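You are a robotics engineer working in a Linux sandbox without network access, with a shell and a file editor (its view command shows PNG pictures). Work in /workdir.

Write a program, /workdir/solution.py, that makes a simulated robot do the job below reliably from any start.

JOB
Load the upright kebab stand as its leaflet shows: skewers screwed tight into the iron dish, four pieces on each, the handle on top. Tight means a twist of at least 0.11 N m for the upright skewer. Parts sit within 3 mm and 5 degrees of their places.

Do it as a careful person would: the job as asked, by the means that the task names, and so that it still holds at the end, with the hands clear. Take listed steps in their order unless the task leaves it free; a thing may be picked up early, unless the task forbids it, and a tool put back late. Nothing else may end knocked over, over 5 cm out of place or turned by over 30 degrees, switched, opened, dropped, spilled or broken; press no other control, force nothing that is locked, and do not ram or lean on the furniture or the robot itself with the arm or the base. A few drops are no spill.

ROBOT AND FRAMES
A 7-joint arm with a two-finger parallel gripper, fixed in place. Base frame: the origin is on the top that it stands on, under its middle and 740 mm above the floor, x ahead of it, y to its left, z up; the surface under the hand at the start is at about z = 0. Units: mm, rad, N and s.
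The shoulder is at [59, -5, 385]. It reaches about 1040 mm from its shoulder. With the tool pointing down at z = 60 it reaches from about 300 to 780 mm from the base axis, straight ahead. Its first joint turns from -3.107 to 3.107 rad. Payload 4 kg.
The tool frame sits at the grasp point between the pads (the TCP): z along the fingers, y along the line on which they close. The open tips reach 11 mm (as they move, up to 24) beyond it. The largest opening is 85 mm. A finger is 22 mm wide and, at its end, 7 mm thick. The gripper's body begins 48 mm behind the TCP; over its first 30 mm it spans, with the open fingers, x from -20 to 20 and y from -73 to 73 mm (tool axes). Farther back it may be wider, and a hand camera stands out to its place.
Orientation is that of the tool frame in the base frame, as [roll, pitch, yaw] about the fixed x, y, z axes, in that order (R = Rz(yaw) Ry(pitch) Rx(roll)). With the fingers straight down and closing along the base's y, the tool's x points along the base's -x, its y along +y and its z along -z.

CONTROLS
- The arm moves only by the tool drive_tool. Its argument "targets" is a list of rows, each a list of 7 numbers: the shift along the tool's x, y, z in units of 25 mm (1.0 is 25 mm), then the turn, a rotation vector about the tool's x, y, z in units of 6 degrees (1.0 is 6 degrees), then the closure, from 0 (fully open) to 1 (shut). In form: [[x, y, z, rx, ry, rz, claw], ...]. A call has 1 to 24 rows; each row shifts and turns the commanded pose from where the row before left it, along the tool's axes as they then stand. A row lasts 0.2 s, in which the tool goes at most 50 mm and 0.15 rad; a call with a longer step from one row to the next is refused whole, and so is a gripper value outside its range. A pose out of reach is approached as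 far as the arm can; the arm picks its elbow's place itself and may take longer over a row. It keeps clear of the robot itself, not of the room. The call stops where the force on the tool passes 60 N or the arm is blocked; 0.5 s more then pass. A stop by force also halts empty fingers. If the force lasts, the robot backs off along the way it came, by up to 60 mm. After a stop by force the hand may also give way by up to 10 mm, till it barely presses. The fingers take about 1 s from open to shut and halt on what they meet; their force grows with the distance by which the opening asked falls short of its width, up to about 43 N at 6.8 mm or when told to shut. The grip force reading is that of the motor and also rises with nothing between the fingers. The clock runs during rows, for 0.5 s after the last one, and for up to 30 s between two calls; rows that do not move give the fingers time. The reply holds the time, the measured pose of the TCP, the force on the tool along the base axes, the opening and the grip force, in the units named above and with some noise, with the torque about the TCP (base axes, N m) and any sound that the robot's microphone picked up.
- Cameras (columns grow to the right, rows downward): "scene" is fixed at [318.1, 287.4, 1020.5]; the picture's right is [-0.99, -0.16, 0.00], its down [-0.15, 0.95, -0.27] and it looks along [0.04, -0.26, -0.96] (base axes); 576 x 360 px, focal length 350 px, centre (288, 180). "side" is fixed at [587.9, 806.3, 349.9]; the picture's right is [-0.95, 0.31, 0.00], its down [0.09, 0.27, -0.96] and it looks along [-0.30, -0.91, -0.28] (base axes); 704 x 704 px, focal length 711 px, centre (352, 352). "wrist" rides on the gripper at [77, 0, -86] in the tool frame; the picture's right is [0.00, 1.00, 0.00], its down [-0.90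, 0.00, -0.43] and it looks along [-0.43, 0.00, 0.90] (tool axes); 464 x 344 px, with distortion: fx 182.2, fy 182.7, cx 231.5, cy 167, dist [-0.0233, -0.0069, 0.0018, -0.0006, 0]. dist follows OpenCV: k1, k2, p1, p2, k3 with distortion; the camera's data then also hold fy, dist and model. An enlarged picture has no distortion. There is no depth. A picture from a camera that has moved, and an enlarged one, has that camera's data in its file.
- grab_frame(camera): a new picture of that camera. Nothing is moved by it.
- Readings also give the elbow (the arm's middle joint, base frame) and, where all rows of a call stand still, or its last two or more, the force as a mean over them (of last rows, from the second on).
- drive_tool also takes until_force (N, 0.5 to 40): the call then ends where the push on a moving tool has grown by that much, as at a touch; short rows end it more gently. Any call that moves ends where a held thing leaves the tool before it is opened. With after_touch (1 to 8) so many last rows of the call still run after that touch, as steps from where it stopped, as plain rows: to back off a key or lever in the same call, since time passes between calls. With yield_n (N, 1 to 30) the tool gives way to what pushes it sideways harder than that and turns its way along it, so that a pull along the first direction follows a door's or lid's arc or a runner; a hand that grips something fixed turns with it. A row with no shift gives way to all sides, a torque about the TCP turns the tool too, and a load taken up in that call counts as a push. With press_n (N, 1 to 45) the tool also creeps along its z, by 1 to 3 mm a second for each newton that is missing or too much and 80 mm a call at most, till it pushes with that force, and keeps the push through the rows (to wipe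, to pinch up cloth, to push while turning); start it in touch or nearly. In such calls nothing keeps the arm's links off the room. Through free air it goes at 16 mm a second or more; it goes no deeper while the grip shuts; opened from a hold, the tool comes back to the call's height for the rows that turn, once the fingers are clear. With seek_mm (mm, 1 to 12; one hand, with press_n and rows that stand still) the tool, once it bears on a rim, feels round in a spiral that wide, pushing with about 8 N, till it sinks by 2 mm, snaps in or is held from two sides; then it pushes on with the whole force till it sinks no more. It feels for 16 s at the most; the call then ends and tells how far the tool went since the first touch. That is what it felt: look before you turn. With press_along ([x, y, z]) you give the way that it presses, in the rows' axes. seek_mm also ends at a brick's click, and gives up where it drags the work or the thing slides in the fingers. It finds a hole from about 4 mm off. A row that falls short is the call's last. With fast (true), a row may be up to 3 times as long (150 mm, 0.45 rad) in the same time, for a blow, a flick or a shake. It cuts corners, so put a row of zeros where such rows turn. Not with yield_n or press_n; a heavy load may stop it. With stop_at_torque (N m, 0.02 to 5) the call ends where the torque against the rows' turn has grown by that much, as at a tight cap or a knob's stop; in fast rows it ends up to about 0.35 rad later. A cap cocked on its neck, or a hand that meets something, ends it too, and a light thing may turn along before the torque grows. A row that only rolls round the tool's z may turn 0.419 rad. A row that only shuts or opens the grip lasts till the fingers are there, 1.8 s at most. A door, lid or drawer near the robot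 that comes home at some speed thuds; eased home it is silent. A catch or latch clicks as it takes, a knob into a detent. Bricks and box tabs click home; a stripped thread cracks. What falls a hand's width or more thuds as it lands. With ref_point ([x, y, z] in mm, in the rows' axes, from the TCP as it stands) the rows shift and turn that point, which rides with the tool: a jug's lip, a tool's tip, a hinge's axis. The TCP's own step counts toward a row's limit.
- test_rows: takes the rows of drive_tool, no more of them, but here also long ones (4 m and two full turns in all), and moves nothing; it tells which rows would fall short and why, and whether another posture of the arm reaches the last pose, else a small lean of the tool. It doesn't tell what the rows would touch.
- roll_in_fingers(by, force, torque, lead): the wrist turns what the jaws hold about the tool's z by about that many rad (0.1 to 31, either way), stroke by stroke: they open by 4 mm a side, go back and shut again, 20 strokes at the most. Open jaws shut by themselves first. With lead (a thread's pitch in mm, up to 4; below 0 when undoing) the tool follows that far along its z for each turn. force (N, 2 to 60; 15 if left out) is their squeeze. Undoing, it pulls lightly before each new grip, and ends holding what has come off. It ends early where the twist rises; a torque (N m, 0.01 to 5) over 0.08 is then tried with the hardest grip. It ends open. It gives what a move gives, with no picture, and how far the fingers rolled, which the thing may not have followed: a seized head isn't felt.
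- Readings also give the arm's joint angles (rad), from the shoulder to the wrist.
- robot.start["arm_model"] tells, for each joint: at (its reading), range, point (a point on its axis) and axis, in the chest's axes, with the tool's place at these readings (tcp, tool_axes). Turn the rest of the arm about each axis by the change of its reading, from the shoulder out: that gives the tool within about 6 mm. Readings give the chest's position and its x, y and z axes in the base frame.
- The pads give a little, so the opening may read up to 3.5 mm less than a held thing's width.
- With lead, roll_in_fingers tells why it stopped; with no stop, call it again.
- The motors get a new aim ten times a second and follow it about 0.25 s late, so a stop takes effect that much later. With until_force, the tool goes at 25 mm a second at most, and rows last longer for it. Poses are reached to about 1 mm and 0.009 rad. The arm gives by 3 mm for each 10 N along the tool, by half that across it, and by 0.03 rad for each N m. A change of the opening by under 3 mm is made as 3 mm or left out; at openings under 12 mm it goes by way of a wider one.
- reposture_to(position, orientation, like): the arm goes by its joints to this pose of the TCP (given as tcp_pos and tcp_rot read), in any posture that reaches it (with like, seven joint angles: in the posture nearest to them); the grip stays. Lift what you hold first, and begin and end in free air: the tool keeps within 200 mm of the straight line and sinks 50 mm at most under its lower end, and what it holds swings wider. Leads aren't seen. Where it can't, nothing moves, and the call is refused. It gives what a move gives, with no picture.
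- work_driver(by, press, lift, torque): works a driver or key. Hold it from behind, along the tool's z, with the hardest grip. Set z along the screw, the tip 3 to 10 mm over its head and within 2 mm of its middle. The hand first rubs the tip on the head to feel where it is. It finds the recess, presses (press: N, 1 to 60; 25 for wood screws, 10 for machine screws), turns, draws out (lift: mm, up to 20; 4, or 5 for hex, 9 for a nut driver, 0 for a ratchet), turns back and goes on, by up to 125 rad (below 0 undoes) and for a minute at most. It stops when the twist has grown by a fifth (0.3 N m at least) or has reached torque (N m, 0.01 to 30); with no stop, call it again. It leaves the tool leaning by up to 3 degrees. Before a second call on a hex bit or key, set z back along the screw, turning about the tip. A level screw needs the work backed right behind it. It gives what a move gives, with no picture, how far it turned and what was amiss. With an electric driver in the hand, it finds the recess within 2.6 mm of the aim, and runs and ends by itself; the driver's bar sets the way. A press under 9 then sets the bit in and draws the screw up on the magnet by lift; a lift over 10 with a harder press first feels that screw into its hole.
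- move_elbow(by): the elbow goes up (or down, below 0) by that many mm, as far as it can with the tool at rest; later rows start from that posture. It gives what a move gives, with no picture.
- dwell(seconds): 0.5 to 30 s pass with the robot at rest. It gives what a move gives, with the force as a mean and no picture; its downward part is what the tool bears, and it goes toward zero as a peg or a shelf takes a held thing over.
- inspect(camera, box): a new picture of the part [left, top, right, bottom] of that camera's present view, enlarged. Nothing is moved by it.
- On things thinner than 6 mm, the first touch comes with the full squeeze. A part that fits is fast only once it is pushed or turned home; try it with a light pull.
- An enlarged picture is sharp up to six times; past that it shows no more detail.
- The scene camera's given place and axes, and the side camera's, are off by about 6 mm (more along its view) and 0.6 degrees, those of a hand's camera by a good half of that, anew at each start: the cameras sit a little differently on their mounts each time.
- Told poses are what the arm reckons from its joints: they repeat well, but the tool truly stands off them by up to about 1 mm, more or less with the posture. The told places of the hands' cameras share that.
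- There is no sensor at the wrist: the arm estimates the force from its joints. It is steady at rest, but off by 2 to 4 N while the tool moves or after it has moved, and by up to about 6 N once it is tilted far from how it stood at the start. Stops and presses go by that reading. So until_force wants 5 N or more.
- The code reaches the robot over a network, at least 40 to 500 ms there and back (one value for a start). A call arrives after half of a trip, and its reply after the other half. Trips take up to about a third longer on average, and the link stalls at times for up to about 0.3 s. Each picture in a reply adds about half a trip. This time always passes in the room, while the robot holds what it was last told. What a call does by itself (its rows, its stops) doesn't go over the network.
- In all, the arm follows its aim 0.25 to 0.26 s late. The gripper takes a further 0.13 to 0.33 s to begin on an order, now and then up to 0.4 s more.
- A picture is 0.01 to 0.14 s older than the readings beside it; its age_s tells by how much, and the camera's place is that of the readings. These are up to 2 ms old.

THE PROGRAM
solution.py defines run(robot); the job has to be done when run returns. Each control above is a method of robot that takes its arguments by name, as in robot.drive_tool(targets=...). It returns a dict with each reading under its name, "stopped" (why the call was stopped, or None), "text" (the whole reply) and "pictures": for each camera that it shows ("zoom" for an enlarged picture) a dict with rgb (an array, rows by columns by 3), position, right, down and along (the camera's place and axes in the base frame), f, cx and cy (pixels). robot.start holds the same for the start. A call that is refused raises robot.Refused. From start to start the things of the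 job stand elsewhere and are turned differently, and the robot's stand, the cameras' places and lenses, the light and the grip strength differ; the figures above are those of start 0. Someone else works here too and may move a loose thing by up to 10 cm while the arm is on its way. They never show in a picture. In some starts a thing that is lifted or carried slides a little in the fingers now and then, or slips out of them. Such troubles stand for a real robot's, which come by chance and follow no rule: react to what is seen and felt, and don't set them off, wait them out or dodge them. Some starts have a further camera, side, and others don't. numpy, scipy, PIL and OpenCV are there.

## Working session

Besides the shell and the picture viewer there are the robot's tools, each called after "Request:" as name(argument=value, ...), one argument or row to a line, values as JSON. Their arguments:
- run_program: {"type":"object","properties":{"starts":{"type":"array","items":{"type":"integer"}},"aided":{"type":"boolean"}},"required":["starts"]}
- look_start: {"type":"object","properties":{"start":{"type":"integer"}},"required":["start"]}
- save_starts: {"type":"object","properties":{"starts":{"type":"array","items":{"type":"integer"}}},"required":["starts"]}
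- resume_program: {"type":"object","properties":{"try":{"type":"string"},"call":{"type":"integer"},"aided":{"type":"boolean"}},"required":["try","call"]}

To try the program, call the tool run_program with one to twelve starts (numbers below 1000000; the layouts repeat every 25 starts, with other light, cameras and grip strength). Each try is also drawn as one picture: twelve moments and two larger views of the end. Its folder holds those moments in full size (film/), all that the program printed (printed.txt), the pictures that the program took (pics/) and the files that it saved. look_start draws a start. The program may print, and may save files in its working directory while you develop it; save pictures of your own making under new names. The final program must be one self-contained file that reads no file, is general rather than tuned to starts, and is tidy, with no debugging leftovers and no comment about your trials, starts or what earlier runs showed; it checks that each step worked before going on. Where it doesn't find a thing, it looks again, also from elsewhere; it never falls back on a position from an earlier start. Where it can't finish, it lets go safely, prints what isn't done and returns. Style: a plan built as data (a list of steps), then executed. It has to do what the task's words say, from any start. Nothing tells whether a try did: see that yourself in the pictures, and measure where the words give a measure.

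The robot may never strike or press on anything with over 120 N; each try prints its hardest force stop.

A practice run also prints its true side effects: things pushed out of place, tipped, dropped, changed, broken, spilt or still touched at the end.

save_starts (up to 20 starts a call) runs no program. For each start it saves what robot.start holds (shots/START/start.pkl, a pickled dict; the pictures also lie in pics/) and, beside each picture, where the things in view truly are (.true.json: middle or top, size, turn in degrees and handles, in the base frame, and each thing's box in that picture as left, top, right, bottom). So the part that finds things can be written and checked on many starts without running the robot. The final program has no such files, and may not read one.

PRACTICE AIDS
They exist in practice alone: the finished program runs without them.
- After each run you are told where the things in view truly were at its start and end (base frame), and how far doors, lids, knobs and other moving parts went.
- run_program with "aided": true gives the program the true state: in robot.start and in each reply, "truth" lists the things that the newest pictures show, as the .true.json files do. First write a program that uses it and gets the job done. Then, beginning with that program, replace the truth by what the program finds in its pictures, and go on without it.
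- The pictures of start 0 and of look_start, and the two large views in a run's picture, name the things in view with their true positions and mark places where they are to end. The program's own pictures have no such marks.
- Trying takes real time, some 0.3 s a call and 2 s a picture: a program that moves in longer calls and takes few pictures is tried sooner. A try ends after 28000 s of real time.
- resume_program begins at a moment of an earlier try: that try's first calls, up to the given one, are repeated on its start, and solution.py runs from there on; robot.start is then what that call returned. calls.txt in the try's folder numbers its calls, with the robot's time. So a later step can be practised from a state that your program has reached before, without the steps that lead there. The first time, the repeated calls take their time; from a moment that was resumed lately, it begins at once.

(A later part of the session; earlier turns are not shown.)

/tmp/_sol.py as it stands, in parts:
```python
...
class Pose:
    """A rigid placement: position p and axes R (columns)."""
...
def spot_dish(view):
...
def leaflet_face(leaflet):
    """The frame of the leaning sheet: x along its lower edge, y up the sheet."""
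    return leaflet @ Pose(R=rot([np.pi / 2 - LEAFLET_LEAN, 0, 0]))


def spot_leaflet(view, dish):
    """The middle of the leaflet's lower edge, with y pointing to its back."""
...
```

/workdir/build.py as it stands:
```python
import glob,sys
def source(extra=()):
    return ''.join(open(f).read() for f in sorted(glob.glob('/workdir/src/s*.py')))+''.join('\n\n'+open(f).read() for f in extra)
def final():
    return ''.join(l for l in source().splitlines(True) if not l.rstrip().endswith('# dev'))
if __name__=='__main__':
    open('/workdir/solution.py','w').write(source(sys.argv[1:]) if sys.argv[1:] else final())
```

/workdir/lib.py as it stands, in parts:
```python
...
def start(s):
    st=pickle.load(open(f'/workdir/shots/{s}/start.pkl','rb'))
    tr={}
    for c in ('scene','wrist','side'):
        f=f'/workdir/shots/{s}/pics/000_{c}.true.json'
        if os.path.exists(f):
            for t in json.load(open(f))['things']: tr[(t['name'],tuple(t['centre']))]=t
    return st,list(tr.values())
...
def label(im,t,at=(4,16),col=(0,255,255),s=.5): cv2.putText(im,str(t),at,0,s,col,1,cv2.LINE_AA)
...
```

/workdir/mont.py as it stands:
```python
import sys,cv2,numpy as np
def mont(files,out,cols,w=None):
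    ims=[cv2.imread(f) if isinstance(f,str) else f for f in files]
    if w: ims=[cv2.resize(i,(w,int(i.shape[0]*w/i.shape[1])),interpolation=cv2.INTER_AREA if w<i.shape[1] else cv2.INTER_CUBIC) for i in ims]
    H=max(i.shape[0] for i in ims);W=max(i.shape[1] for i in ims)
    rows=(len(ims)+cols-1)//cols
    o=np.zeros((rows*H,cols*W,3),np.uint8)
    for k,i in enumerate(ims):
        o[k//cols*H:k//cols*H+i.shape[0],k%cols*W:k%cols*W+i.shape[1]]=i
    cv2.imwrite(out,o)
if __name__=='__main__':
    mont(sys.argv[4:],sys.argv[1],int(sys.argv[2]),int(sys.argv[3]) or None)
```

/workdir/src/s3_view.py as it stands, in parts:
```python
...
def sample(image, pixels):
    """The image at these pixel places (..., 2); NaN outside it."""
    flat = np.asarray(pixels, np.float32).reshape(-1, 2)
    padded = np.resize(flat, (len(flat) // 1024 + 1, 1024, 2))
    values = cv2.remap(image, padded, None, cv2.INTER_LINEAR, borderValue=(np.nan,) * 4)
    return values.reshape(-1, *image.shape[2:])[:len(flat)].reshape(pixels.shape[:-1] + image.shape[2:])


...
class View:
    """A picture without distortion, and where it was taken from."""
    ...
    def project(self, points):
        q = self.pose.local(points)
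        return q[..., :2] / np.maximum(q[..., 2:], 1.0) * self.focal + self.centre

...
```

Request:
run_program(
  starts=[1000,1001,1002,1004,1006,1008,1010,1011,1012,1013,1016,1021],
)

```text
start 1000: the program ran to its end; ended at 1901 s after 923 calls; force stops 0; side effects: none; picture: runs/027_start1000/film.png
truly, at the start (base frame, mm): iron drip dish middle [342.0, -120.0, 14.0], turned -46.0 degrees; orange tikka cube middle [520.0, 161.0, 26.0], turned -168.0 degrees; orange tikka cube middle [490.0, 43.0, 26.0], turned -87.0 degrees; orange tikka cube middle [384.0, 185.0, 18.0], turned -115.0 degrees; onion chunk middle [463.0, 290.0, 9.0], turned -140.0 degrees; onion chunk middle [370.0, 53.0, 9.0], turned 140.0 degrees; onion chunk middle [570.0, -52.0, 15.0], turned -29.0 degrees; green tikka cube middle [618.0, 172.0, 16.0], turned 133.0 degrees; green tikka cube middle [653.0, 135.0, 14.0], turned -146.0 degrees; green tikka cube middle [314.0, 90.0, 14.0], turned -62.0 degrees; paneer cube middle [518.0, 262.0, 13.0], turned 170.0 degrees; paneer cube middle [654.0, -26.0, 10.0], turned -23.0 degrees; paneer cube middle [410.0, -18.0, 10.0], turned 52.0 degrees; three-armed handle middle [109.0, -331.0, 16.0], turned 135.0 degrees; upright skewer middle [140.0, -145.0, 80.0], turned -155.0 degrees; upright skewer middle [170.0, -208.0, 80.0], turned -155.0 degrees
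truly, at the end (base frame, mm): iron drip dish middle [340.0, -120.0, 14.0], turned -55.0 degrees; orange tikka cube middle [379.0, -93.0, 48.0], turned -145.0 degrees; orange tikka cube middle [297.0, -101.0, 48.0], turned 155.0 degrees; orange tikka cube middle [344.0, -167.0, 48.0], turned 95.0 degrees; onion chunk middle [344.0, -167.0, 71.0], turned 136.0 degrees; onion chunk middle [378.0, -93.0, 71.0], turned 179.0 degrees; onion chunk middle [298.0, -101.0, 71.0], turned -21.0 degrees; green tikka cube middle [297.0, -100.0, 94.0], turned 64.0 degrees; green tikka cube middle [378.0, -93.0, 94.0], turned -144.0 degrees; green tikka cube middle [345.0, -167.0, 94.0], turned -176.0 degrees; paneer cube middle [378.0, -93.0, 117.0], turned 125.0 degrees; paneer cube middle [344.0, -166.0, 117.0], turned -85.0 degrees; paneer cube middle [297.0, -101.0, 117.0], turned -115.0 degrees; three-armed handle middle [330.0, -115.0, 148.0], turned 65.0 degrees; upright skewer middle [344.0, -167.0, 84.0], turned -180.0 degrees; upright skewer middle [378.0, -93.0, 84.0], turned -119.0 degrees
square the orange piece on skewer 3: no clear way for the hand
The kebab stand is loaded.

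start 1001: the program ran to its end; ended at 1412 s after 803 calls; force stops 0; side effects: none; picture: runs/027_start1001/film.png
truly, at the start (base frame, mm): iron drip dish middle [620.0, -105.0, 14.0], turned 152.0 degrees; orange tikka cube middle [530.0, 113.0, 14.0], turned 124.0 degrees; orange tikka cube middle [405.0, 210.0, 14.0], turned -144.0 degrees; orange tikka cube middle [453.0, -140.0, 14.0], turned 22.0 degrees; onion chunk middle [506.0, -219.0, 9.0], turned -4.0 degrees; onion chunk middle [352.0, -215.0, 9.0], turned -54.0 degrees; onion chunk middle [480.0, 186.0, 9.0], turned -84.0 degrees; green tikka cube middle [444.0, 55.0, 26.0], turned -108.0 degrees; green tikka cube middle [262.0, 47.0, 14.0], turned 44.0 degrees; green tikka cube middle [331.0, 136.0, 16.0], turned 45.0 degrees; paneer cube middle [433.0, -195.0, 10.0], turned 38.0 degrees; paneer cube middle [554.0, 32.0, 22.0], turned 157.0 degrees; paneer cube middle [283.0, -140.0, 10.0], turned -20.0 degrees; three-armed handle middle [859.0, -325.0, 16.0], turned -93.0 degrees; upright skewer middle [603.0, -438.0, 80.0], turned -23.0 degrees; upright skewer middle [631.0, -374.0, 80.0], turned -23.0 degrees
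truly, at the end (base frame, mm): iron drip dish middle [620.0, -105.0, 14.0], turned 140.0 degrees; orange tikka cube middle [667.0, -113.0, 48.0], turned 79.0 degrees; orange tikka cube middle [589.0, -141.0, 48.0], turned 140.0 degrees; orange tikka cube middle [604.0, -62.0, 48.0], turned 112.0 degrees; onion chunk middle [604.0, -60.0, 71.0], turned 99.0 degrees; onion chunk middle [591.0, -141.0, 71.0], turned -89.0 degrees; onion chunk middle [667.0, -114.0, 71.0], turned -97.0 degrees; green tikka cube middle [666.0, -114.0, 94.0], turned 170.0 degrees; green tikka cube middle [604.0, -61.0, 94.0], turned 109.0 degrees; green tikka cube middle [590.0, -141.0, 94.0], turned 139.0 degrees; paneer cube middle [604.0, -61.0, 117.0], turned 109.0 degrees; paneer cube middle [666.0, -114.0, 117.0], turned 80.0 degrees; paneer cube middle [590.0, -141.0, 117.0], turned -130.0 degrees; three-armed handle middle [632.0, -107.0, 148.0], turned -100.0 degrees; upright skewer middle [604.0, -61.0, 84.0], turned 89.0 degrees; upright skewer middle [590.0, -141.0, 84.0], turned -92.0 degrees
The kebab stand is loaded.

start 1002: the program ran to its end; ended at 1646 s after 943 calls; force stops 0; side effects: none; picture: runs/027_start1002/film.png
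truly, at the start (base frame, mm): iron drip dish middle [501.0, -100.0, 14.0], turned 133.0 degrees; orange tikka cube middle [160.0, 37.0, 14.0], turned -109.0 degrees; orange tikka cube middle [317.0, 28.0, 26.0], turned -26.0 degrees; orange tikka cube middle [395.0, 184.0, 26.0], turned -155.0 degrees; onion chunk middle [350.0, -153.0, 9.0], turned -51.0 degrees; onion chunk middle [280.0, 97.0, 21.0], turned -176.0 degrees; onion chunk middle [410.0, -18.0, 15.0], turned -166.0 degrees; green tikka cube middle [223.0, 167.0, 14.0], turned 129.0 degrees; green tikka cube middle [468.0, 157.0, 17.0], turned 24.0 degrees; green tikka cube middle [389.0, 86.0, 26.0], turned -173.0 degrees; paneer cube middle [296.0, 235.0, 10.0], turned 78.0 degrees; paneer cube middle [250.0, -98.0, 10.0], turned -109.0 degrees; paneer cube middle [614.0, -19.0, 10.0], turned -90.0 degrees; three-armed handle middle [809.0, -195.0, 16.0], turned -63.0 degrees; upright skewer middle [522.0, -315.0, 80.0], turned -54.0 degrees; upright skewer middle [578.0, -274.0, 80.0], turned -54.0 degrees
truly, at the end (base frame, mm): iron drip dish middle [501.0, -98.0, 14.0], turned 123.0 degrees; orange tikka cube middle [498.0, -51.0, 48.0], turned -89.0 degrees; orange tikka cube middle [542.0, -120.0, 48.0], turned -119.0 degrees; orange tikka cube middle [461.0, -123.0, 48.0], turned 31.0 degrees; onion chunk middle [462.0, -124.0, 71.0], turned -106.0 degrees; onion chunk middle [542.0, -119.0, 71.0], turned 163.0 degrees; onion chunk middle [499.0, -51.0, 71.0], turned -151.0 degrees; green tikka cube middle [461.0, -123.0, 94.0], turned -58.0 degrees; green tikka cube middle [498.0, -51.0, 94.0], turned 92.0 degrees; green tikka cube middle [542.0, -119.0, 94.0], turned 151.0 degrees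; paneer cube middle [543.0, -120.0, 117.0], turned -28.0 degrees; paneer cube middle [461.0, -123.0, 117.0], turned 122.0 degrees; paneer cube middle [498.0, -51.0, 117.0], turned 2.0 degrees; three-armed handle middle [500.0, -86.0, 148.0], turned 3.0 degrees; upright skewer middle [542.0, -120.0, 84.0], turned -80.0 degrees; upright skewer middle [461.0, -124.0, 84.0], turned -119.0 degrees
thread the onion piece on skewer 2: the part has slipped out of the fingers
thread the green piece on skewer 3: the green piece has shifted in the fingers
The kebab stand is loaded.

start 1004: the program ran to its end; ended at 1404 s after 832 calls; force stops 0; side effects: none; picture: runs/027_start1004/film.png
truly, at the start (base frame, mm): iron drip dish middle [278.0, -273.0, 14.0], turned -178.0 degrees; orange tikka cube middle [611.0, -116.0, 14.0], turned -30.0 degrees; orange tikka cube middle [468.0, -167.0, 26.0], turned 176.0 degrees; orange tikka cube middle [326.0, -139.0, 14.0], turned 75.0 degrees; onion chunk middle [654.0, -201.0, 9.0], turned -17.0 degrees; onion chunk middle [511.0, -284.0, 21.0], turned 60.0 degrees; onion chunk middle [538.0, -468.0, 9.0], turned 105.0 degrees; green tikka cube middle [665.0, -318.0, 16.0], turned -96.0 degrees; green tikka cube middle [421.0, -96.0, 14.0], turned 91.0 degrees; green tikka cube middle [532.0, -404.0, 26.0], turned -66.0 degrees; paneer cube middle [550.0, -107.0, 10.0], turned -147.0 degrees; paneer cube middle [391.0, -438.0, 10.0], turned 119.0 degrees; paneer cube middle [530.0, -164.0, 22.0], turned 127.0 degrees; three-armed handle middle [-33.0, -395.0, 16.0], turned -84.0 degrees; upright skewer middle [102.0, -194.0, 80.0], turned 167.0 degrees; upright skewer middle [87.0, -262.0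, 80.0], turned 167.0 degrees
truly, at the end (base frame, mm): iron drip dish middle [274.0, -271.0, 14.0], turned 174.0 degrees; orange tikka cube middle [317.0, -252.0, 48.0], turned -66.0 degrees; orange tikka cube middle [237.0, -244.0, 48.0], turned -127.0 degrees; orange tikka cube middle [270.0, -318.0, 48.0], turned -97.0 degrees; onion chunk middle [317.0, -252.0, 71.0], turned -2.0 degrees; onion chunk middle [236.0, -244.0, 71.0], turned -60.0 degrees; onion chunk middle [269.0, -318.0, 71.0], turned 4.0 degrees; green tikka cube middle [318.0, -252.0, 94.0], turned -65.0 degrees; green tikka cube middle [269.0, -318.0, 94.0], turned -7.0 degrees; green tikka cube middle [236.0, -244.0, 94.0], turned 53.0 degrees; paneer cube middle [269.0, -319.0, 117.0], turned 83.0 degrees; paneer cube middle [236.0, -244.0, 117.0], turned -36.0 degrees; paneer cube middle [317.0, -252.0, 117.0], turned 114.0 degrees; three-armed handle middle [285.0, -266.0, 148.0], turned -66.0 degrees; upright skewer middle [269.0, -318.0, 84.0], turned 92.0 degrees; upright skewer middle [317.0, -252.0, 84.0], turned -169.0 degrees
The kebab stand is loaded.

start 1006: the program ran to its end; ended at 1579 s after 830 calls; force stops 0; side effects: none; picture: runs/027_start1006/film.png
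truly, at the start (base frame, mm): iron drip dish middle [362.0, -543.0, 14.0], turned 179.0 degrees; orange tikka cube middle [244.0, -194.0, 26.0], turned 158.0 degrees; orange tikka cube middle [236.0, -487.0, 14.0], turned 157.0 degrees; orange tikka cube middle [141.0, -235.0, 17.0], turned 53.0 degrees; onion chunk middle [437.0, -136.0, 9.0], turned 142.0 degrees; onion chunk middle [138.0, -440.0, 9.0], turned -178.0 degrees; onion chunk middle [108.0, -359.0, 9.0], turned 130.0 degrees; green tikka cube middle [451.0, -263.0, 14.0], turned 131.0 degrees; green tikka cube middle [275.0, -304.0, 26.0], turned 172.0 degrees; green tikka cube middle [115.0, -298.0, 14.0], turned -47.0 degrees; paneer cube middle [443.0, -202.0, 14.0], turned 81.0 degrees; paneer cube middle [453.0, -421.0, 10.0], turned -146.0 degrees; paneer cube middle [336.0, -402.0, 10.0], turned 42.0 degrees; three-armed handle middle [118.0, -794.0, 16.0], turned -43.0 degrees; upright skewer middle [238.0, -689.0, 80.0], turned -89.0 degrees; upright skewer middle [308.0, -687.0, 80.0], turned -89.0 degrees
truly, at the end (base frame, mm): iron drip dish middle [365.0, -541.0, 14.0], turned 171.0 degrees; orange tikka cube middle [358.0, -588.0, 48.0], turned -10.0 degrees; orange tikka cube middle [329.0, -512.0, 48.0], turned -131.0 degrees; orange tikka cube middle [409.0, -525.0, 48.0], turned 19.0 degrees; onion chunk middle [410.0, -524.0, 71.0], turned 151.0 degrees; onion chunk middle [357.0, -587.0, 71.0], turned 73.0 degrees; onion chunk middle [329.0, -512.0, 71.0], turned -97.0 degrees; green tikka cube middle [329.0, -512.0, 94.0], turned -130.0 degrees; green tikka cube middle [357.0, -587.0, 94.0], turned 79.0 degrees; green tikka cube middle [409.0, -525.0, 94.0], turned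 -71.0 degrees; paneer cube middle [409.0, -526.0, 117.0], turned 20.0 degrees; paneer cube middle [329.0, -512.0, 117.0], turned 50.0 degrees; paneer cube middle [357.0, -587.0, 117.0], turned -100.0 degrees; three-armed handle middle [377.0, -537.0, 148.0], turned -70.0 degrees; upright skewer middle [358.0, -588.0, 84.0], turned -169.0 degrees; upright skewer middle [409.0, -525.0, 84.0], turned -68.0 degrees
The kebab stand is loaded.

start 1008: the program ran to its end; ended at 1473 s after 883 calls; force stops 0; side effects: none; picture: runs/027_start1008/film.png
truly, at the start (base frame, mm): iron drip dish middle [415.0, 12.0, 14.0], turned -135.0 degrees; orange tikka cube middle [500.0, 131.0, 26.0], turned -154.0 degrees; orange tikka cube middle [565.0, 351.0, 14.0], turned 140.0 degrees; orange tikka cube middle [339.0, 204.0, 14.0], turned 131.0 degrees; onion chunk middle [725.0, 42.0, 9.0], turned -42.0 degrees; onion chunk middle [687.0, 132.0, 21.0], turned 18.0 degrees; onion chunk middle [392.0, 168.0, 9.0], turned -157.0 degrees; green tikka cube middle [432.0, 281.0, 14.0], turned -150.0 degrees; green tikka cube middle [601.0, 247.0, 26.0], turned -151.0 degrees; green tikka cube middle [651.0, 211.0, 26.0], turned -92.0 degrees; paneer cube middle [554.0, -11.0, 10.0], turned -44.0 degrees; paneer cube middle [481.0, 310.0, 10.0], turned -91.0 degrees; paneer cube middle [530.0, 217.0, 22.0], turned 154.0 degrees; three-armed handle middle [86.0, -186.0, 16.0], turned 131.0 degrees; upright skewer middle [257.0, -88.0, 80.0], turned -125.0 degrees; upright skewer middle [314.0, -128.0, 80.0], turned -125.0 degrees
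truly, at the end (base frame, mm): iron drip dish middle [411.0, 11.0, 14.0], turned -144.0 degrees; orange tikka cube middle [364.0, 6.0, 48.0], turned 94.0 degrees; orange tikka cube middle [431.0, 55.0, 48.0], turned 154.0 degrees; orange tikka cube middle [439.0, -27.0, 48.0], turned 34.0 degrees; onion chunk middle [365.0, 6.0, 71.0], turned -136.0 degrees; onion chunk middle [440.0, -27.0, 71.0], turned -39.0 degrees; onion chunk middle [430.0, 55.0, 71.0], turned -94.0 degrees; green tikka cube middle [439.0, -27.0, 94.0], turned 125.0 degrees; green tikka cube middle [431.0, 54.0, 94.0], turned -115.0 degrees; green tikka cube middle [365.0, 6.0, 94.0], turned -175.0 degrees; paneer cube middle [430.0, 55.0, 117.0], turned -25.0 degrees; paneer cube middle [439.0, -27.0, 117.0], turned -144.0 degrees; paneer cube middle [365.0, 6.0, 117.0], turned 5.0 degrees; three-armed handle middle [399.0, 10.0, 148.0], turned 96.0 degrees; upright skewer middle [439.0, -27.0, 84.0], turned -180.0 degrees; upright skewer middle [431.0, 54.0, 84.0], turned -59.0 degrees
thread the green piece on skewer 3: the green piece has shifted in the fingers
put the handle on: the handle has shifted in the fingers
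The kebab stand is loaded.

start 1010: the program ran to its end; ended at 1714 s after 855 calls; force stops 0; side effects: none; picture: runs/027_start1010/film.png
truly, at the start (base frame, mm): iron drip dish middle [254.0, 173.0, 14.0], turned -81.0 degrees; orange tikka cube middle [410.0, 424.0, 26.0], turned -32.0 degrees; orange tikka cube middle [126.0, 315.0, 14.0], turned 0.0 degrees; orange tikka cube middle [250.0, 482.0, 26.0], turned -76.0 degrees; onion chunk middle [232.0, 348.0, 21.0], turned -161.0 degrees; onion chunk middle [317.0, 498.0, 21.0], turned 89.0 degrees; onion chunk middle [157.0, 553.0, 9.0], turned 19.0 degrees; green tikka cube middle [448.0, 376.0, 17.0], turned -160.0 degrees; green tikka cube middle [440.0, 245.0, 14.0], turned -73.0 degrees; green tikka cube middle [450.0, 574.0, 14.0], turned -50.0 degrees; paneer cube middle [481.0, 455.0, 10.0], turned 127.0 degrees; paneer cube middle [127.0, 393.0, 10.0], turned 57.0 degrees; paneer cube middle [291.0, 385.0, 22.0], turned 80.0 degrees; three-armed handle middle [234.0, -157.0, 16.0], turned -125.0 degrees; upright skewer middle [255.0, -8.0, 80.0], turned -87.0 degrees; upright skewer middle [325.0, -4.0, 80.0], turned -87.0 degrees
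truly, at the end (base frame, mm): iron drip dish middle [252.0, 174.0, 14.0], turned -93.0 degrees; orange tikka cube middle [298.0, 172.0, 48.0], turned -94.0 degrees; orange tikka cube middle [230.0, 216.0, 48.0], turned 116.0 degrees; orange tikka cube middle [226.0, 135.0, 48.0], turned -124.0 degrees; onion chunk middle [230.0, 216.0, 71.0], turned -51.0 degrees; onion chunk middle [227.0, 134.0, 71.0], turned 48.0 degrees; onion chunk middle [299.0, 172.0, 71.0], turned 16.0 degrees; green tikka cube middle [226.0, 134.0, 94.0], turned 146.0 degrees; green tikka cube middle [299.0, 172.0, 94.0], turned -94.0 degrees; green tikka cube middle [230.0, 216.0, 94.0], turned 27.0 degrees; paneer cube middle [299.0, 172.0, 117.0], turned 86.0 degrees; paneer cube middle [231.0, 216.0, 117.0], turned 116.0 degrees; paneer cube middle [226.0, 135.0, 117.0], turned 57.0 degrees; three-armed handle middle [246.0, 185.0, 148.0], turned 27.0 degrees; upright skewer middle [299.0, 172.0, 84.0], turned -88.0 degrees; upright skewer middle [230.0, 216.0, 84.0], turned 30.0 degrees
The kebab stand is loaded.

start 1011: the program ran to its end; ended at 1395 s after 797 calls; force stops 0; side effects: none; picture: runs/027_start1011/film.png
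truly, at the start (base frame, mm): iron drip dish middle [383.0, -4.0, 14.0], turned -139.0 degrees; orange tikka cube middle [555.0, 269.0, 26.0], turned -81.0 degrees; orange tikka cube middle [444.0, -137.0, 14.0], turned 141.0 degrees; orange tikka cube middle [712.0, 211.0, 14.0], turned -54.0 degrees; onion chunk middle [472.0, 325.0, 9.0], turned -33.0 degrees; onion chunk middle [704.0, 64.0, 9.0], turned -111.0 degrees; onion chunk middle [351.0, 170.0, 9.0], turned 97.0 degrees; green tikka cube middle [542.0, 101.0, 26.0], turned -173.0 degrees; green tikka cube middle [599.0, -40.0, 14.0], turned 83.0 degrees; green tikka cube middle [600.0, 153.0, 26.0], turned -17.0 degrees; paneer cube middle [450.0, 158.0, 22.0], turned 44.0 degrees; paneer cube middle [496.0, -95.0, 10.0], turned 36.0 degrees; paneer cube middle [755.0, 176.0, 10.0], turned 15.0 degrees; three-armed handle middle [268.0, -292.0, 16.0], turned 63.0 degrees; upright skewer middle [268.0, -127.0, 80.0], turned -134.0 degrees; upright skewer middle [318.0, -176.0, 80.0], turned -134.0 degrees
truly, at the end (base frame, mm): iron drip dish middle [379.0, -7.0, 14.0], turned -145.0 degrees; orange tikka cube middle [332.0, -11.0, 48.0], turned -176.0 degrees; orange tikka cube middle [405.0, -45.0, 48.0], turned 125.0 degrees; orange tikka cube middle [399.0, 36.0, 48.0], turned -24.0 degrees; onion chunk middle [332.0, -11.0, 71.0], turned -120.0 degrees; onion chunk middle [405.0, -45.0, 71.0], turned -175.0 degrees; onion chunk middle [399.0, 36.0, 71.0], turned 175.0 degrees; green tikka cube middle [399.0, 36.0, 94.0], turned -115.0 degrees; green tikka cube middle [407.0, -45.0, 94.0], turned 34.0 degrees; green tikka cube middle [333.0, -10.0, 94.0], turned 94.0 degrees; paneer cube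 middle [333.0, -11.0, 117.0], turned -85.0 degrees; paneer cube middle [406.0, -45.0, 117.0], turned 35.0 degrees; paneer cube middle [399.0, 37.0, 117.0], turned 65.0 degrees; three-armed handle middle [367.0, -8.0, 148.0], turned 95.0 degrees; upright skewer middle [406.0, -45.0, 84.0], turned 170.0 degrees; upright skewer middle [399.0, 36.0, 84.0], turned -69.0 degrees
The kebab stand is loaded.

start 1012: the program ran to its end; ended at 1562 s after 782 calls; force stops 0; side effects: none; picture: runs/027_start1012/film.png
truly, at the start (base frame, mm): iron drip dish middle [313.0, 227.0, 14.0], turned -2.0 degrees; orange tikka cube middle [444.0, 238.0, 14.0], turned 152.0 degrees; orange tikka cube middle [482.0, 472.0, 14.0], turned 34.0 degrees; orange tikka cube middle [350.0, 466.0, 26.0], turned -157.0 degrees; onion chunk middle [187.0, 602.0, 9.0], turned -81.0 degrees; onion chunk middle [182.0, 344.0, 9.0], turned 65.0 degrees; onion chunk middle [341.0, 578.0, 21.0], turned 175.0 degrees; green tikka cube middle [428.0, 544.0, 26.0], turned -13.0 degrees; green tikka cube middle [414.0, 370.0, 26.0], turned 16.0 degrees; green tikka cube middle [266.0, 611.0, 14.0], turned -72.0 degrees; paneer cube middle [123.0, 569.0, 10.0], turned 64.0 degrees; paneer cube middle [294.0, 470.0, 22.0], turned -90.0 degrees; paneer cube middle [441.0, 293.0, 10.0], turned 34.0 degrees; three-armed handle middle [235.0, -65.0, 16.0], turned 140.0 degrees; upright skewer middle [232.0, 59.0, 80.0], turned -83.0 degrees; upright skewer middle [302.0, 67.0, 80.0], turned -83.0 degrees
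truly, at the end (base frame, mm): iron drip dish middle [312.0, 227.0, 14.0], turned -13.0 degrees; orange tikka cube middle [322.0, 272.0, 48.0], turned 168.0 degrees; orange tikka cube middle [266.0, 213.0, 48.0], turned -164.0 degrees; orange tikka cube middle [346.0, 195.0, 48.0], turned 137.0 degrees; onion chunk middle [346.0, 194.0, 71.0], turned -120.0 degrees; onion chunk middle [323.0, 272.0, 71.0], turned 152.0 degrees; onion chunk middle [267.0, 213.0, 71.0], turned 104.0 degrees; green tikka cube middle [323.0, 272.0, 94.0], turned -12.0 degrees; green tikka cube middle [346.0, 195.0, 94.0], turned -43.0 degrees; green tikka cube middle [267.0, 213.0, 94.0], turned 108.0 degrees; paneer cube middle [346.0, 195.0, 117.0], turned -43.0 degrees; paneer cube middle [267.0, 213.0, 117.0], turned 107.0 degrees; paneer cube middle [322.0, 273.0, 117.0], turned 77.0 degrees; three-armed handle middle [320.0, 218.0, 148.0], turned -133.0 degrees; upright skewer middle [322.0, 272.0, 84.0], turned -3.0 degrees; upright skewer middle [346.0, 195.0, 84.0], turned -126.0 degrees
The kebab stand is loaded.

start 1013: the program ran to its end; ended at 1535 s after 763 calls; force stops 0; side effects: none; picture: runs/027_start1013/film.png
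truly, at the start (base frame, mm): iron drip dish middle [262.0, 224.0, 14.0], turned -95.0 degrees; orange tikka cube middle [259.0, 558.0, 26.0], turned -167.0 degrees; orange tikka cube middle [102.0, 419.0, 14.0], turned -109.0 degrees; orange tikka cube middle [422.0, 267.0, 14.0], turned -157.0 degrees; onion chunk middle [104.0, 542.0, 9.0], turned 38.0 degrees; onion chunk middle [312.0, 378.0, 21.0], turned 102.0 degrees; onion chunk middle [197.0, 577.0, 21.0], turned 31.0 degrees; green tikka cube middle [316.0, 604.0, 14.0], turned -131.0 degrees; green tikka cube middle [422.0, 605.0, 14.0], turned 86.0 degrees; green tikka cube middle [347.0, 520.0, 26.0], turned -75.0 degrees; paneer cube middle [408.0, 332.0, 10.0], turned -175.0 degrees; paneer cube middle [446.0, 480.0, 10.0], turned -167.0 degrees; paneer cube middle [123.0, 309.0, 10.0], turned 167.0 degrees; three-armed handle middle [287.0, -107.0, 16.0], turned -108.0 degrees; upright skewer middle [276.0, 32.0, 80.0], turned -92.0 degrees; upright skewer middle [346.0, 30.0, 80.0], turned -92.0 degrees
truly, at the end (base frame, mm): iron drip dish middle [258.0, 223.0, 14.0], turned -108.0 degrees; orange tikka cube middle [249.0, 270.0, 48.0], turned 11.0 degrees; orange tikka cube middle [224.0, 191.0, 48.0], turned 131.0 degrees; orange tikka cube middle [303.0, 208.0, 48.0], turned 160.0 degrees; onion chunk middle [303.0, 208.0, 71.0], turned 31.0 degrees; onion chunk middle [222.0, 192.0, 71.0], turned 47.0 degrees; onion chunk middle [249.0, 269.0, 71.0], turned 135.0 degrees; green tikka cube middle [248.0, 269.0, 94.0], turned -79.0 degrees; green tikka cube middle [303.0, 208.0, 94.0], turned -19.0 degrees; green tikka cube middle [223.0, 192.0, 94.0], turned 132.0 degrees; paneer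 cube middle [249.0, 269.0, 117.0], turned 11.0 degrees; paneer cube middle [223.0, 192.0, 117.0], turned -139.0 degrees; paneer cube middle [302.0, 208.0, 117.0], turned 72.0 degrees; three-armed handle middle [270.0, 220.0, 148.0], turned -108.0 degrees; upright skewer middle [303.0, 208.0, 84.0], turned -111.0 degrees; upright skewer middle [249.0, 269.0, 84.0], turned 9.0 degrees
The kebab stand is loaded.

start 1016: the program ran to its end; ended at 1506 s after 870 calls; force stops 0; side effects: none; picture: runs/027_start1016/film.png
truly, at the start (base frame, mm): iron drip dish middle [178.0, -213.0, 14.0], turned 105.0 degrees; orange tikka cube middle [469.0, -358.0, 26.0], turned 177.0 degrees; orange tikka cube middle [523.0, -263.0, 26.0], turned -41.0 degrees; orange tikka cube middle [518.0, -207.0, 26.0], turned -165.0 degrees; onion chunk middle [433.0, -50.0, 9.0], turned 169.0 degrees; onion chunk middle [513.0, -443.0, 9.0], turned -111.0 degrees; onion chunk middle [192.0, -386.0, 9.0], turned 70.0 degrees; green tikka cube middle [348.0, -325.0, 26.0], turned 70.0 degrees; green tikka cube middle [498.0, -66.0, 14.0], turned -156.0 degrees; green tikka cube middle [568.0, -397.0, 14.0], turned 4.0 degrees; paneer cube middle [361.0, -82.0, 10.0], turned -111.0 degrees; paneer cube middle [333.0, -231.0, 22.0], turned -123.0 degrees; paneer cube middle [560.0, -143.0, 10.0], turned -64.0 degrees; three-armed handle middle [-128.0, -311.0, 16.0], turned 170.0 degrees; upright skewer middle [-8.0, -178.0, 80.0], turned -179.0 degrees; upright skewer middle [-6.0, -248.0, 80.0], turned -179.0 degrees
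truly, at the end (base frame, mm): iron drip dish middle [183.0, -207.0, 14.0], turned 100.0 degrees; orange tikka cube middle [199.0, -163.0, 48.0], turned 159.0 degrees; orange tikka cube middle [137.0, -216.0, 48.0], turned -81.0 degrees; orange tikka cube middle [214.0, -242.0, 48.0], turned 129.0 degrees; onion chunk middle [213.0, -242.0, 71.0], turned 127.0 degrees; onion chunk middle [199.0, -162.0, 71.0], turned -140.0 degrees; onion chunk middle [136.0, -216.0, 71.0], turned -179.0 degrees; green tikka cube middle [199.0, -162.0, 94.0], turned 70.0 degrees; green tikka cube middle [213.0, -243.0, 94.0], turned 130.0 degrees; green tikka cube middle [136.0, -215.0, 94.0], turned -80.0 degrees; paneer cube middle [214.0, -243.0, 117.0], turned 130.0 degrees; paneer cube middle [199.0, -163.0, 117.0], turned -110.0 degrees; paneer cube middle [137.0, -216.0, 117.0], turned -170.0 degrees; three-armed handle middle [191.0, -216.0, 148.0], turned -139.0 degrees; upright skewer middle [213.0, -243.0, 84.0], turned -170.0 degrees; upright skewer middle [137.0, -215.0, 84.0], turned -127.0 degrees
The kebab stand is loaded.

start 1021: the program ran to its end; ended at 1601 s after 860 calls; force stops 0; side effects: none; picture: runs/027_start1021/film.png
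truly, at the start (base frame, mm): iron drip dish middle [571.0, -190.0, 14.0], turned 134.0 degrees; orange tikka cube middle [477.0, 69.0, 26.0], turned -112.0 degrees; orange tikka cube middle [301.0, -153.0, 14.0], turned 179.0 degrees; orange tikka cube middle [598.0, -4.0, 14.0], turned -124.0 degrees; onion chunk middle [354.0, 43.0, 21.0], turned -101.0 degrees; onion chunk middle [535.0, 152.0, 9.0], turned -159.0 degrees; onion chunk middle [382.0, -139.0, 21.0], turned -30.0 degrees; green tikka cube middle [491.0, -49.0, 26.0], turned -32.0 degrees; green tikka cube middle [648.0, -71.0, 14.0], turned 13.0 degrees; green tikka cube middle [361.0, 123.0, 26.0], turned 2.0 degrees; paneer cube middle [394.0, -74.0, 22.0], turned -53.0 degrees; paneer cube middle [264.0, 53.0, 13.0], turned -170.0 degrees; paneer cube middle [411.0, -216.0, 10.0], turned -144.0 degrees; three-armed handle middle [874.0, -334.0, 16.0], turned -169.0 degrees; upright skewer middle [616.0, -370.0, 80.0], turned -54.0 degrees; upright skewer middle [672.0, -328.0, 80.0], turned -54.0 degrees
truly, at the end (base frame, mm): iron drip dish middle [566.0, -187.0, 14.0], turned 122.0 degrees; orange tikka cube middle [608.0, -209.0, 48.0], turned 151.0 degrees; orange tikka cube middle [527.0, -211.0, 48.0], turned 32.0 degrees; orange tikka cube middle [565.0, -140.0, 48.0], turned -89.0 degrees; onion chunk middle [608.0, -209.0, 71.0], turned -129.0 degrees; onion chunk middle [526.0, -212.0, 71.0], turned 147.0 degrees; onion chunk middle [565.0, -140.0, 71.0], turned 65.0 degrees; green tikka cube middle [608.0, -210.0, 94.0], turned -118.0 degrees; green tikka cube middle [565.0, -140.0, 94.0], turned 91.0 degrees; green tikka cube middle [527.0, -212.0, 94.0], turned -149.0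 degrees; paneer cube middle [608.0, -209.0, 117.0], turned -119.0 degrees; paneer cube middle [527.0, -212.0, 117.0], turned 31.0 degrees; paneer cube middle [565.0, -140.0, 117.0], turned -89.0 degrees; three-armed handle middle [577.0, -192.0, 148.0], turned -118.0 degrees; upright skewer middle [608.0, -209.0, 84.0], turned -81.0 degrees; upright skewer middle [526.0, -212.0, 84.0], turned -142.0 degrees
thread the orange piece on skewer 3: the orange piece has shifted in the fingers
The kebab stand is loaded.
```

```bash
cd /workdir; cp solution.py keep_027.py; cp -r src src_027
python - <<'E'
import numpy as np
D={1000:((340,-120),-55,[(379,-93,-145),(297,-101,155),(344,-167,95),(297,-100,64),(378,-93,-144),(345,-167,-176),(378,-93,125),(344,-166,-85),(297,-101,-115)],65),
1001:((620,-105),140,[(667,-113,79),(589,-141,140),(604,-62,112),(666,-114,170),(604,-61,109),(590,-141,139),(604,-61,109),(666,-114,80),(590,-141,-130)],-100),
1002:((501,-98),123,[(498,-51,-89),(542,-120,-119),(461,-123,31),(461,-123,-58),(498,-51,92),(542,-119,151),(543,-120,-28),(461,-123,122),(498,-51,2)],3),
1004:((274,-271),174,[(317,-252,-66),(237,-244,-127),(270,-318,-97),(318,-252,-65),(269,-318,-7),(236,-244,53),(269,-319,83),(236,-244,-36),(317,-252,114)],-66),
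1006:((365,-541),171,[(358,-588,-10),(329,-512,-131),(409,-525,19),(329,-512,-130),(357,-587,79),(409,-525,-71),(409,-526,20),(329,-512,50),(357,-587,-100)],-70),
1008:((411,11),-144,[(364,6,94),(431,55,154),(439,-27,34),(439,-27,125),(431,54,-115),(365,6,-175),(430,55,-25),(439,-27,-144),(365,6,5)],96),
1010:((252,174),-93,[(298,172,-94),(230,216,116),(226,135,-124),(226,134,146),(299,172,-94),(230,216,27),(299,172,86),(231,216,116),(226,135,57)],27),
1011:((379,-7),-145,[(332,-11,-176),(405,-45,125),(399,36,-24),(399,36,-115),(407,-45,34),(333,-10,94),(333,-11,-85),(406,-45,35),(399,37,65)],95),
1012:((312,227),-13,[(322,272,168),(266,213,-164),(346,195,137),(323,272,-12),(346,195,-43),(267,213,108),(346,195,-43),(267,213,107),(322,273,77)],-133),
1013:((258,223),-108,[(249,270,11),(224,191,131),(303,208,160),(248,269,-79),(303,208,-19),(223,192,132),(249,269,11),(223,192,-139),(302,208,72)],-108),
1016:((183,-207),100,[(199,-163,159),(137,-216,-81),(214,-242,129),(199,-162,70),(213,-243,130),(136,-215,-80),(214,-243,130),(199,-163,-110),(137,-216,-170)],-139),
1021:((566,-187),122,[(608,-209,151),(527,-211,32),(565,-140,-89),(608,-210,-118),(565,-140,91),(527,-212,-149),(608,-209,-119),(527,-212,31),(565,-140,-89)],-118)}
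w=lambda a,p:(a+p/2)%p-p/2
for s,(c,y,P,h) in D.items():
    o=[];d=[]
    for x,yy,t in P:
        b=np.degrees(np.arctan2(yy-c[1],x-c[0])); r=min((y+90+120*k for k in range(3)),key=lambda r:abs(w(r-b,360)))
        o.append(int(w(t-r,90))); d.append(np.hypot(x-c[0]-47*np.cos(np.radians(r)),yy-c[1]-47*np.sin(np.radians(r))))
    print(s,o,'max off %.1f'%max(d),'handle',w(h-y,120))
E
ls runs/027_start1002 runs/027_start1002/film
```

```text
1000 [0, 0, 0, -1, 1, -1, 0, 0, 0] max off 1.0 handle 0.0
1001 [-1, 0, 2, 0, -1, -1, -1, 0, 0] max off 1.2 handle 0.0
1002 [-2, -2, -2, -1, -1, -2, -1, -1, -1] max off 1.1 handle 0.0
1004 [0, -1, -1, 1, -1, -1, -1, 0, 0] max off 1.3 handle 0.0
1006 [-1, -2, -2, -1, -2, -2, -1, -1, -1] max off 1.8 handle -1.0
1008 [-2, -2, -2, -1, -1, -1, -1, 0, -1] max off 1.4 handle 0.0
1010 [-1, -1, -1, -1, -1, 0, -1, -1, 0] max off 1.0 handle 0.0
1011 [-1, 0, 1, 0, -1, -1, 0, 0, 0] max off 1.4 handle 0.0
1012 [1, -1, 0, 1, 0, 1, 0, 0, 0] max off 1.1 handle 0.0
1013 [-1, -1, -2, -1, -1, 0, -1, -1, 0] max off 1.3 handle 0.0
1016 [-1, -1, -1, 0, 0, 0, 0, 0, 0] max off 1.3 handle 1.0
1021 [-1, 0, -1, 0, -1, -1, -1, -1, -1] max off 1.2 handle 0.0
runs/027_start1002:
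calls.txt
film
film.png
pics
printed.txt
solution.py

runs/027_start1002/film:
00_0s.png
01_38s.png
02_97s.png
03_164s.png
04_263s.png
05_408s.png
06_622s.png
07_770s.png
08_947s.png
09_1131s.png
10_1394s.png
11_1646s.png
```

View /workdir/runs/027_start1002/film.png

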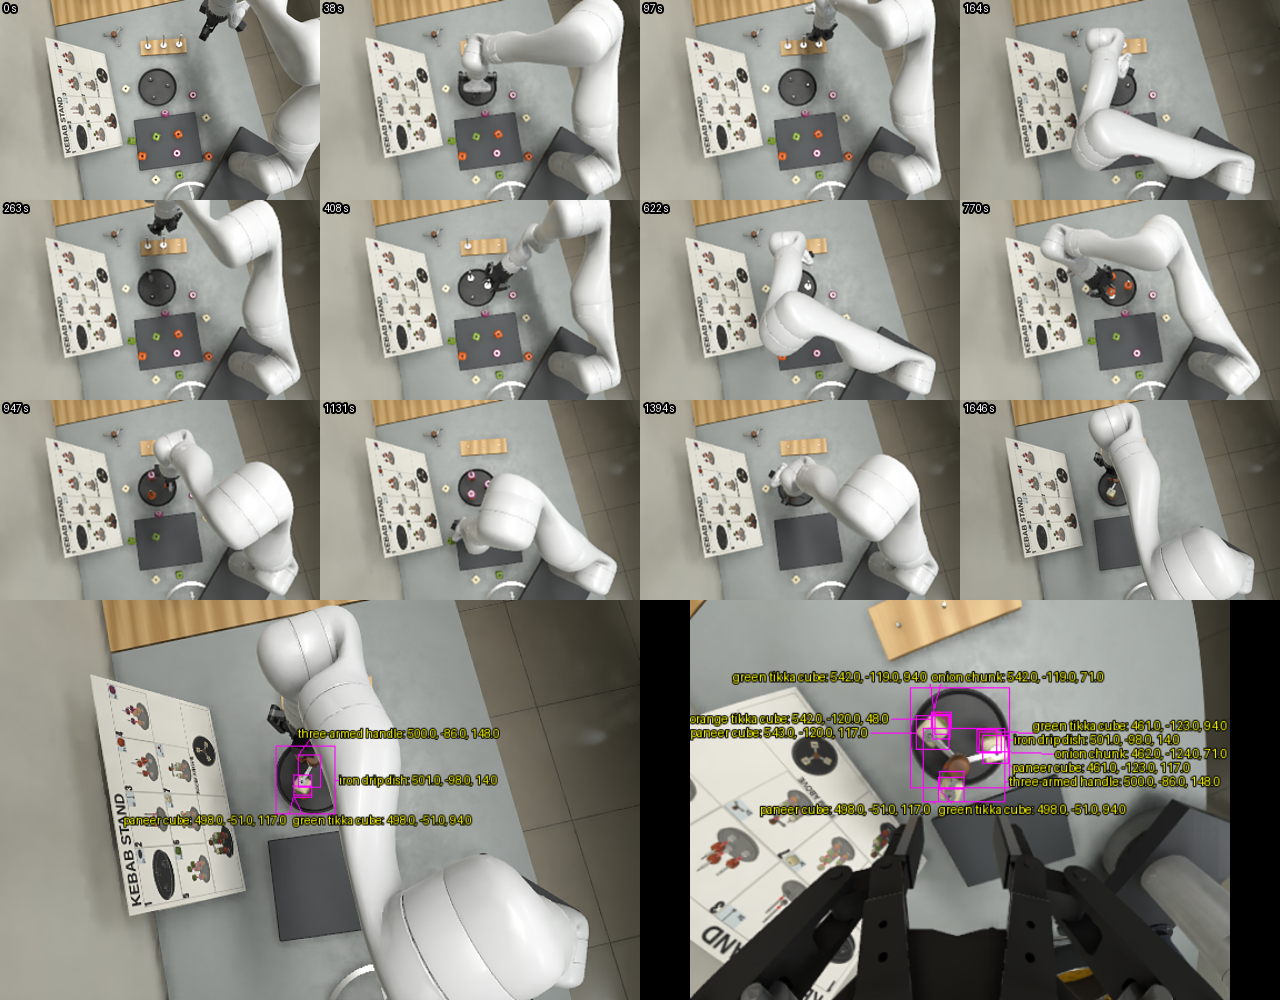

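```bash
cd /workdir; cat > t30.py <<'E'
from lib import *
ims=[]
for s in range(25):
    st,tr=start(s)
    best=None
    for cam in ('scene','side'):
        if cam not in st['pictures']: continue
        v=View(st['pictures'][cam]); d=spot_dish(View(st['pictures']['scene']))
        if d is None:
            t=[t for t in tr if 'dish' in t['name']]
            if not t: continue
            d=Pose([*t[0]['centre'][:2],0])
        l=spot_leaflet(v,d)
        if l is not None: best=(v,l); break
    if best is None: print(s,'none'); continue
    v,l=best; f=leaflet_face(l)
    g=np.stack(np.meshgrid(np.arange(-210,210,1.4),np.arange(305,0,-1.4)),-1)
    im=np.nan_to_num(sample(v.rgb.astype(np.float32),v.project(f(np.dstack([g,0*g[...,:1]])))))[...,::-1].astype(np.uint8).copy()
    label(im,s,col=(0,0,255)); ims.append(im)
mont(ims,'v/a.png',5)
E
python t30.py
```

```text
(no output)
```

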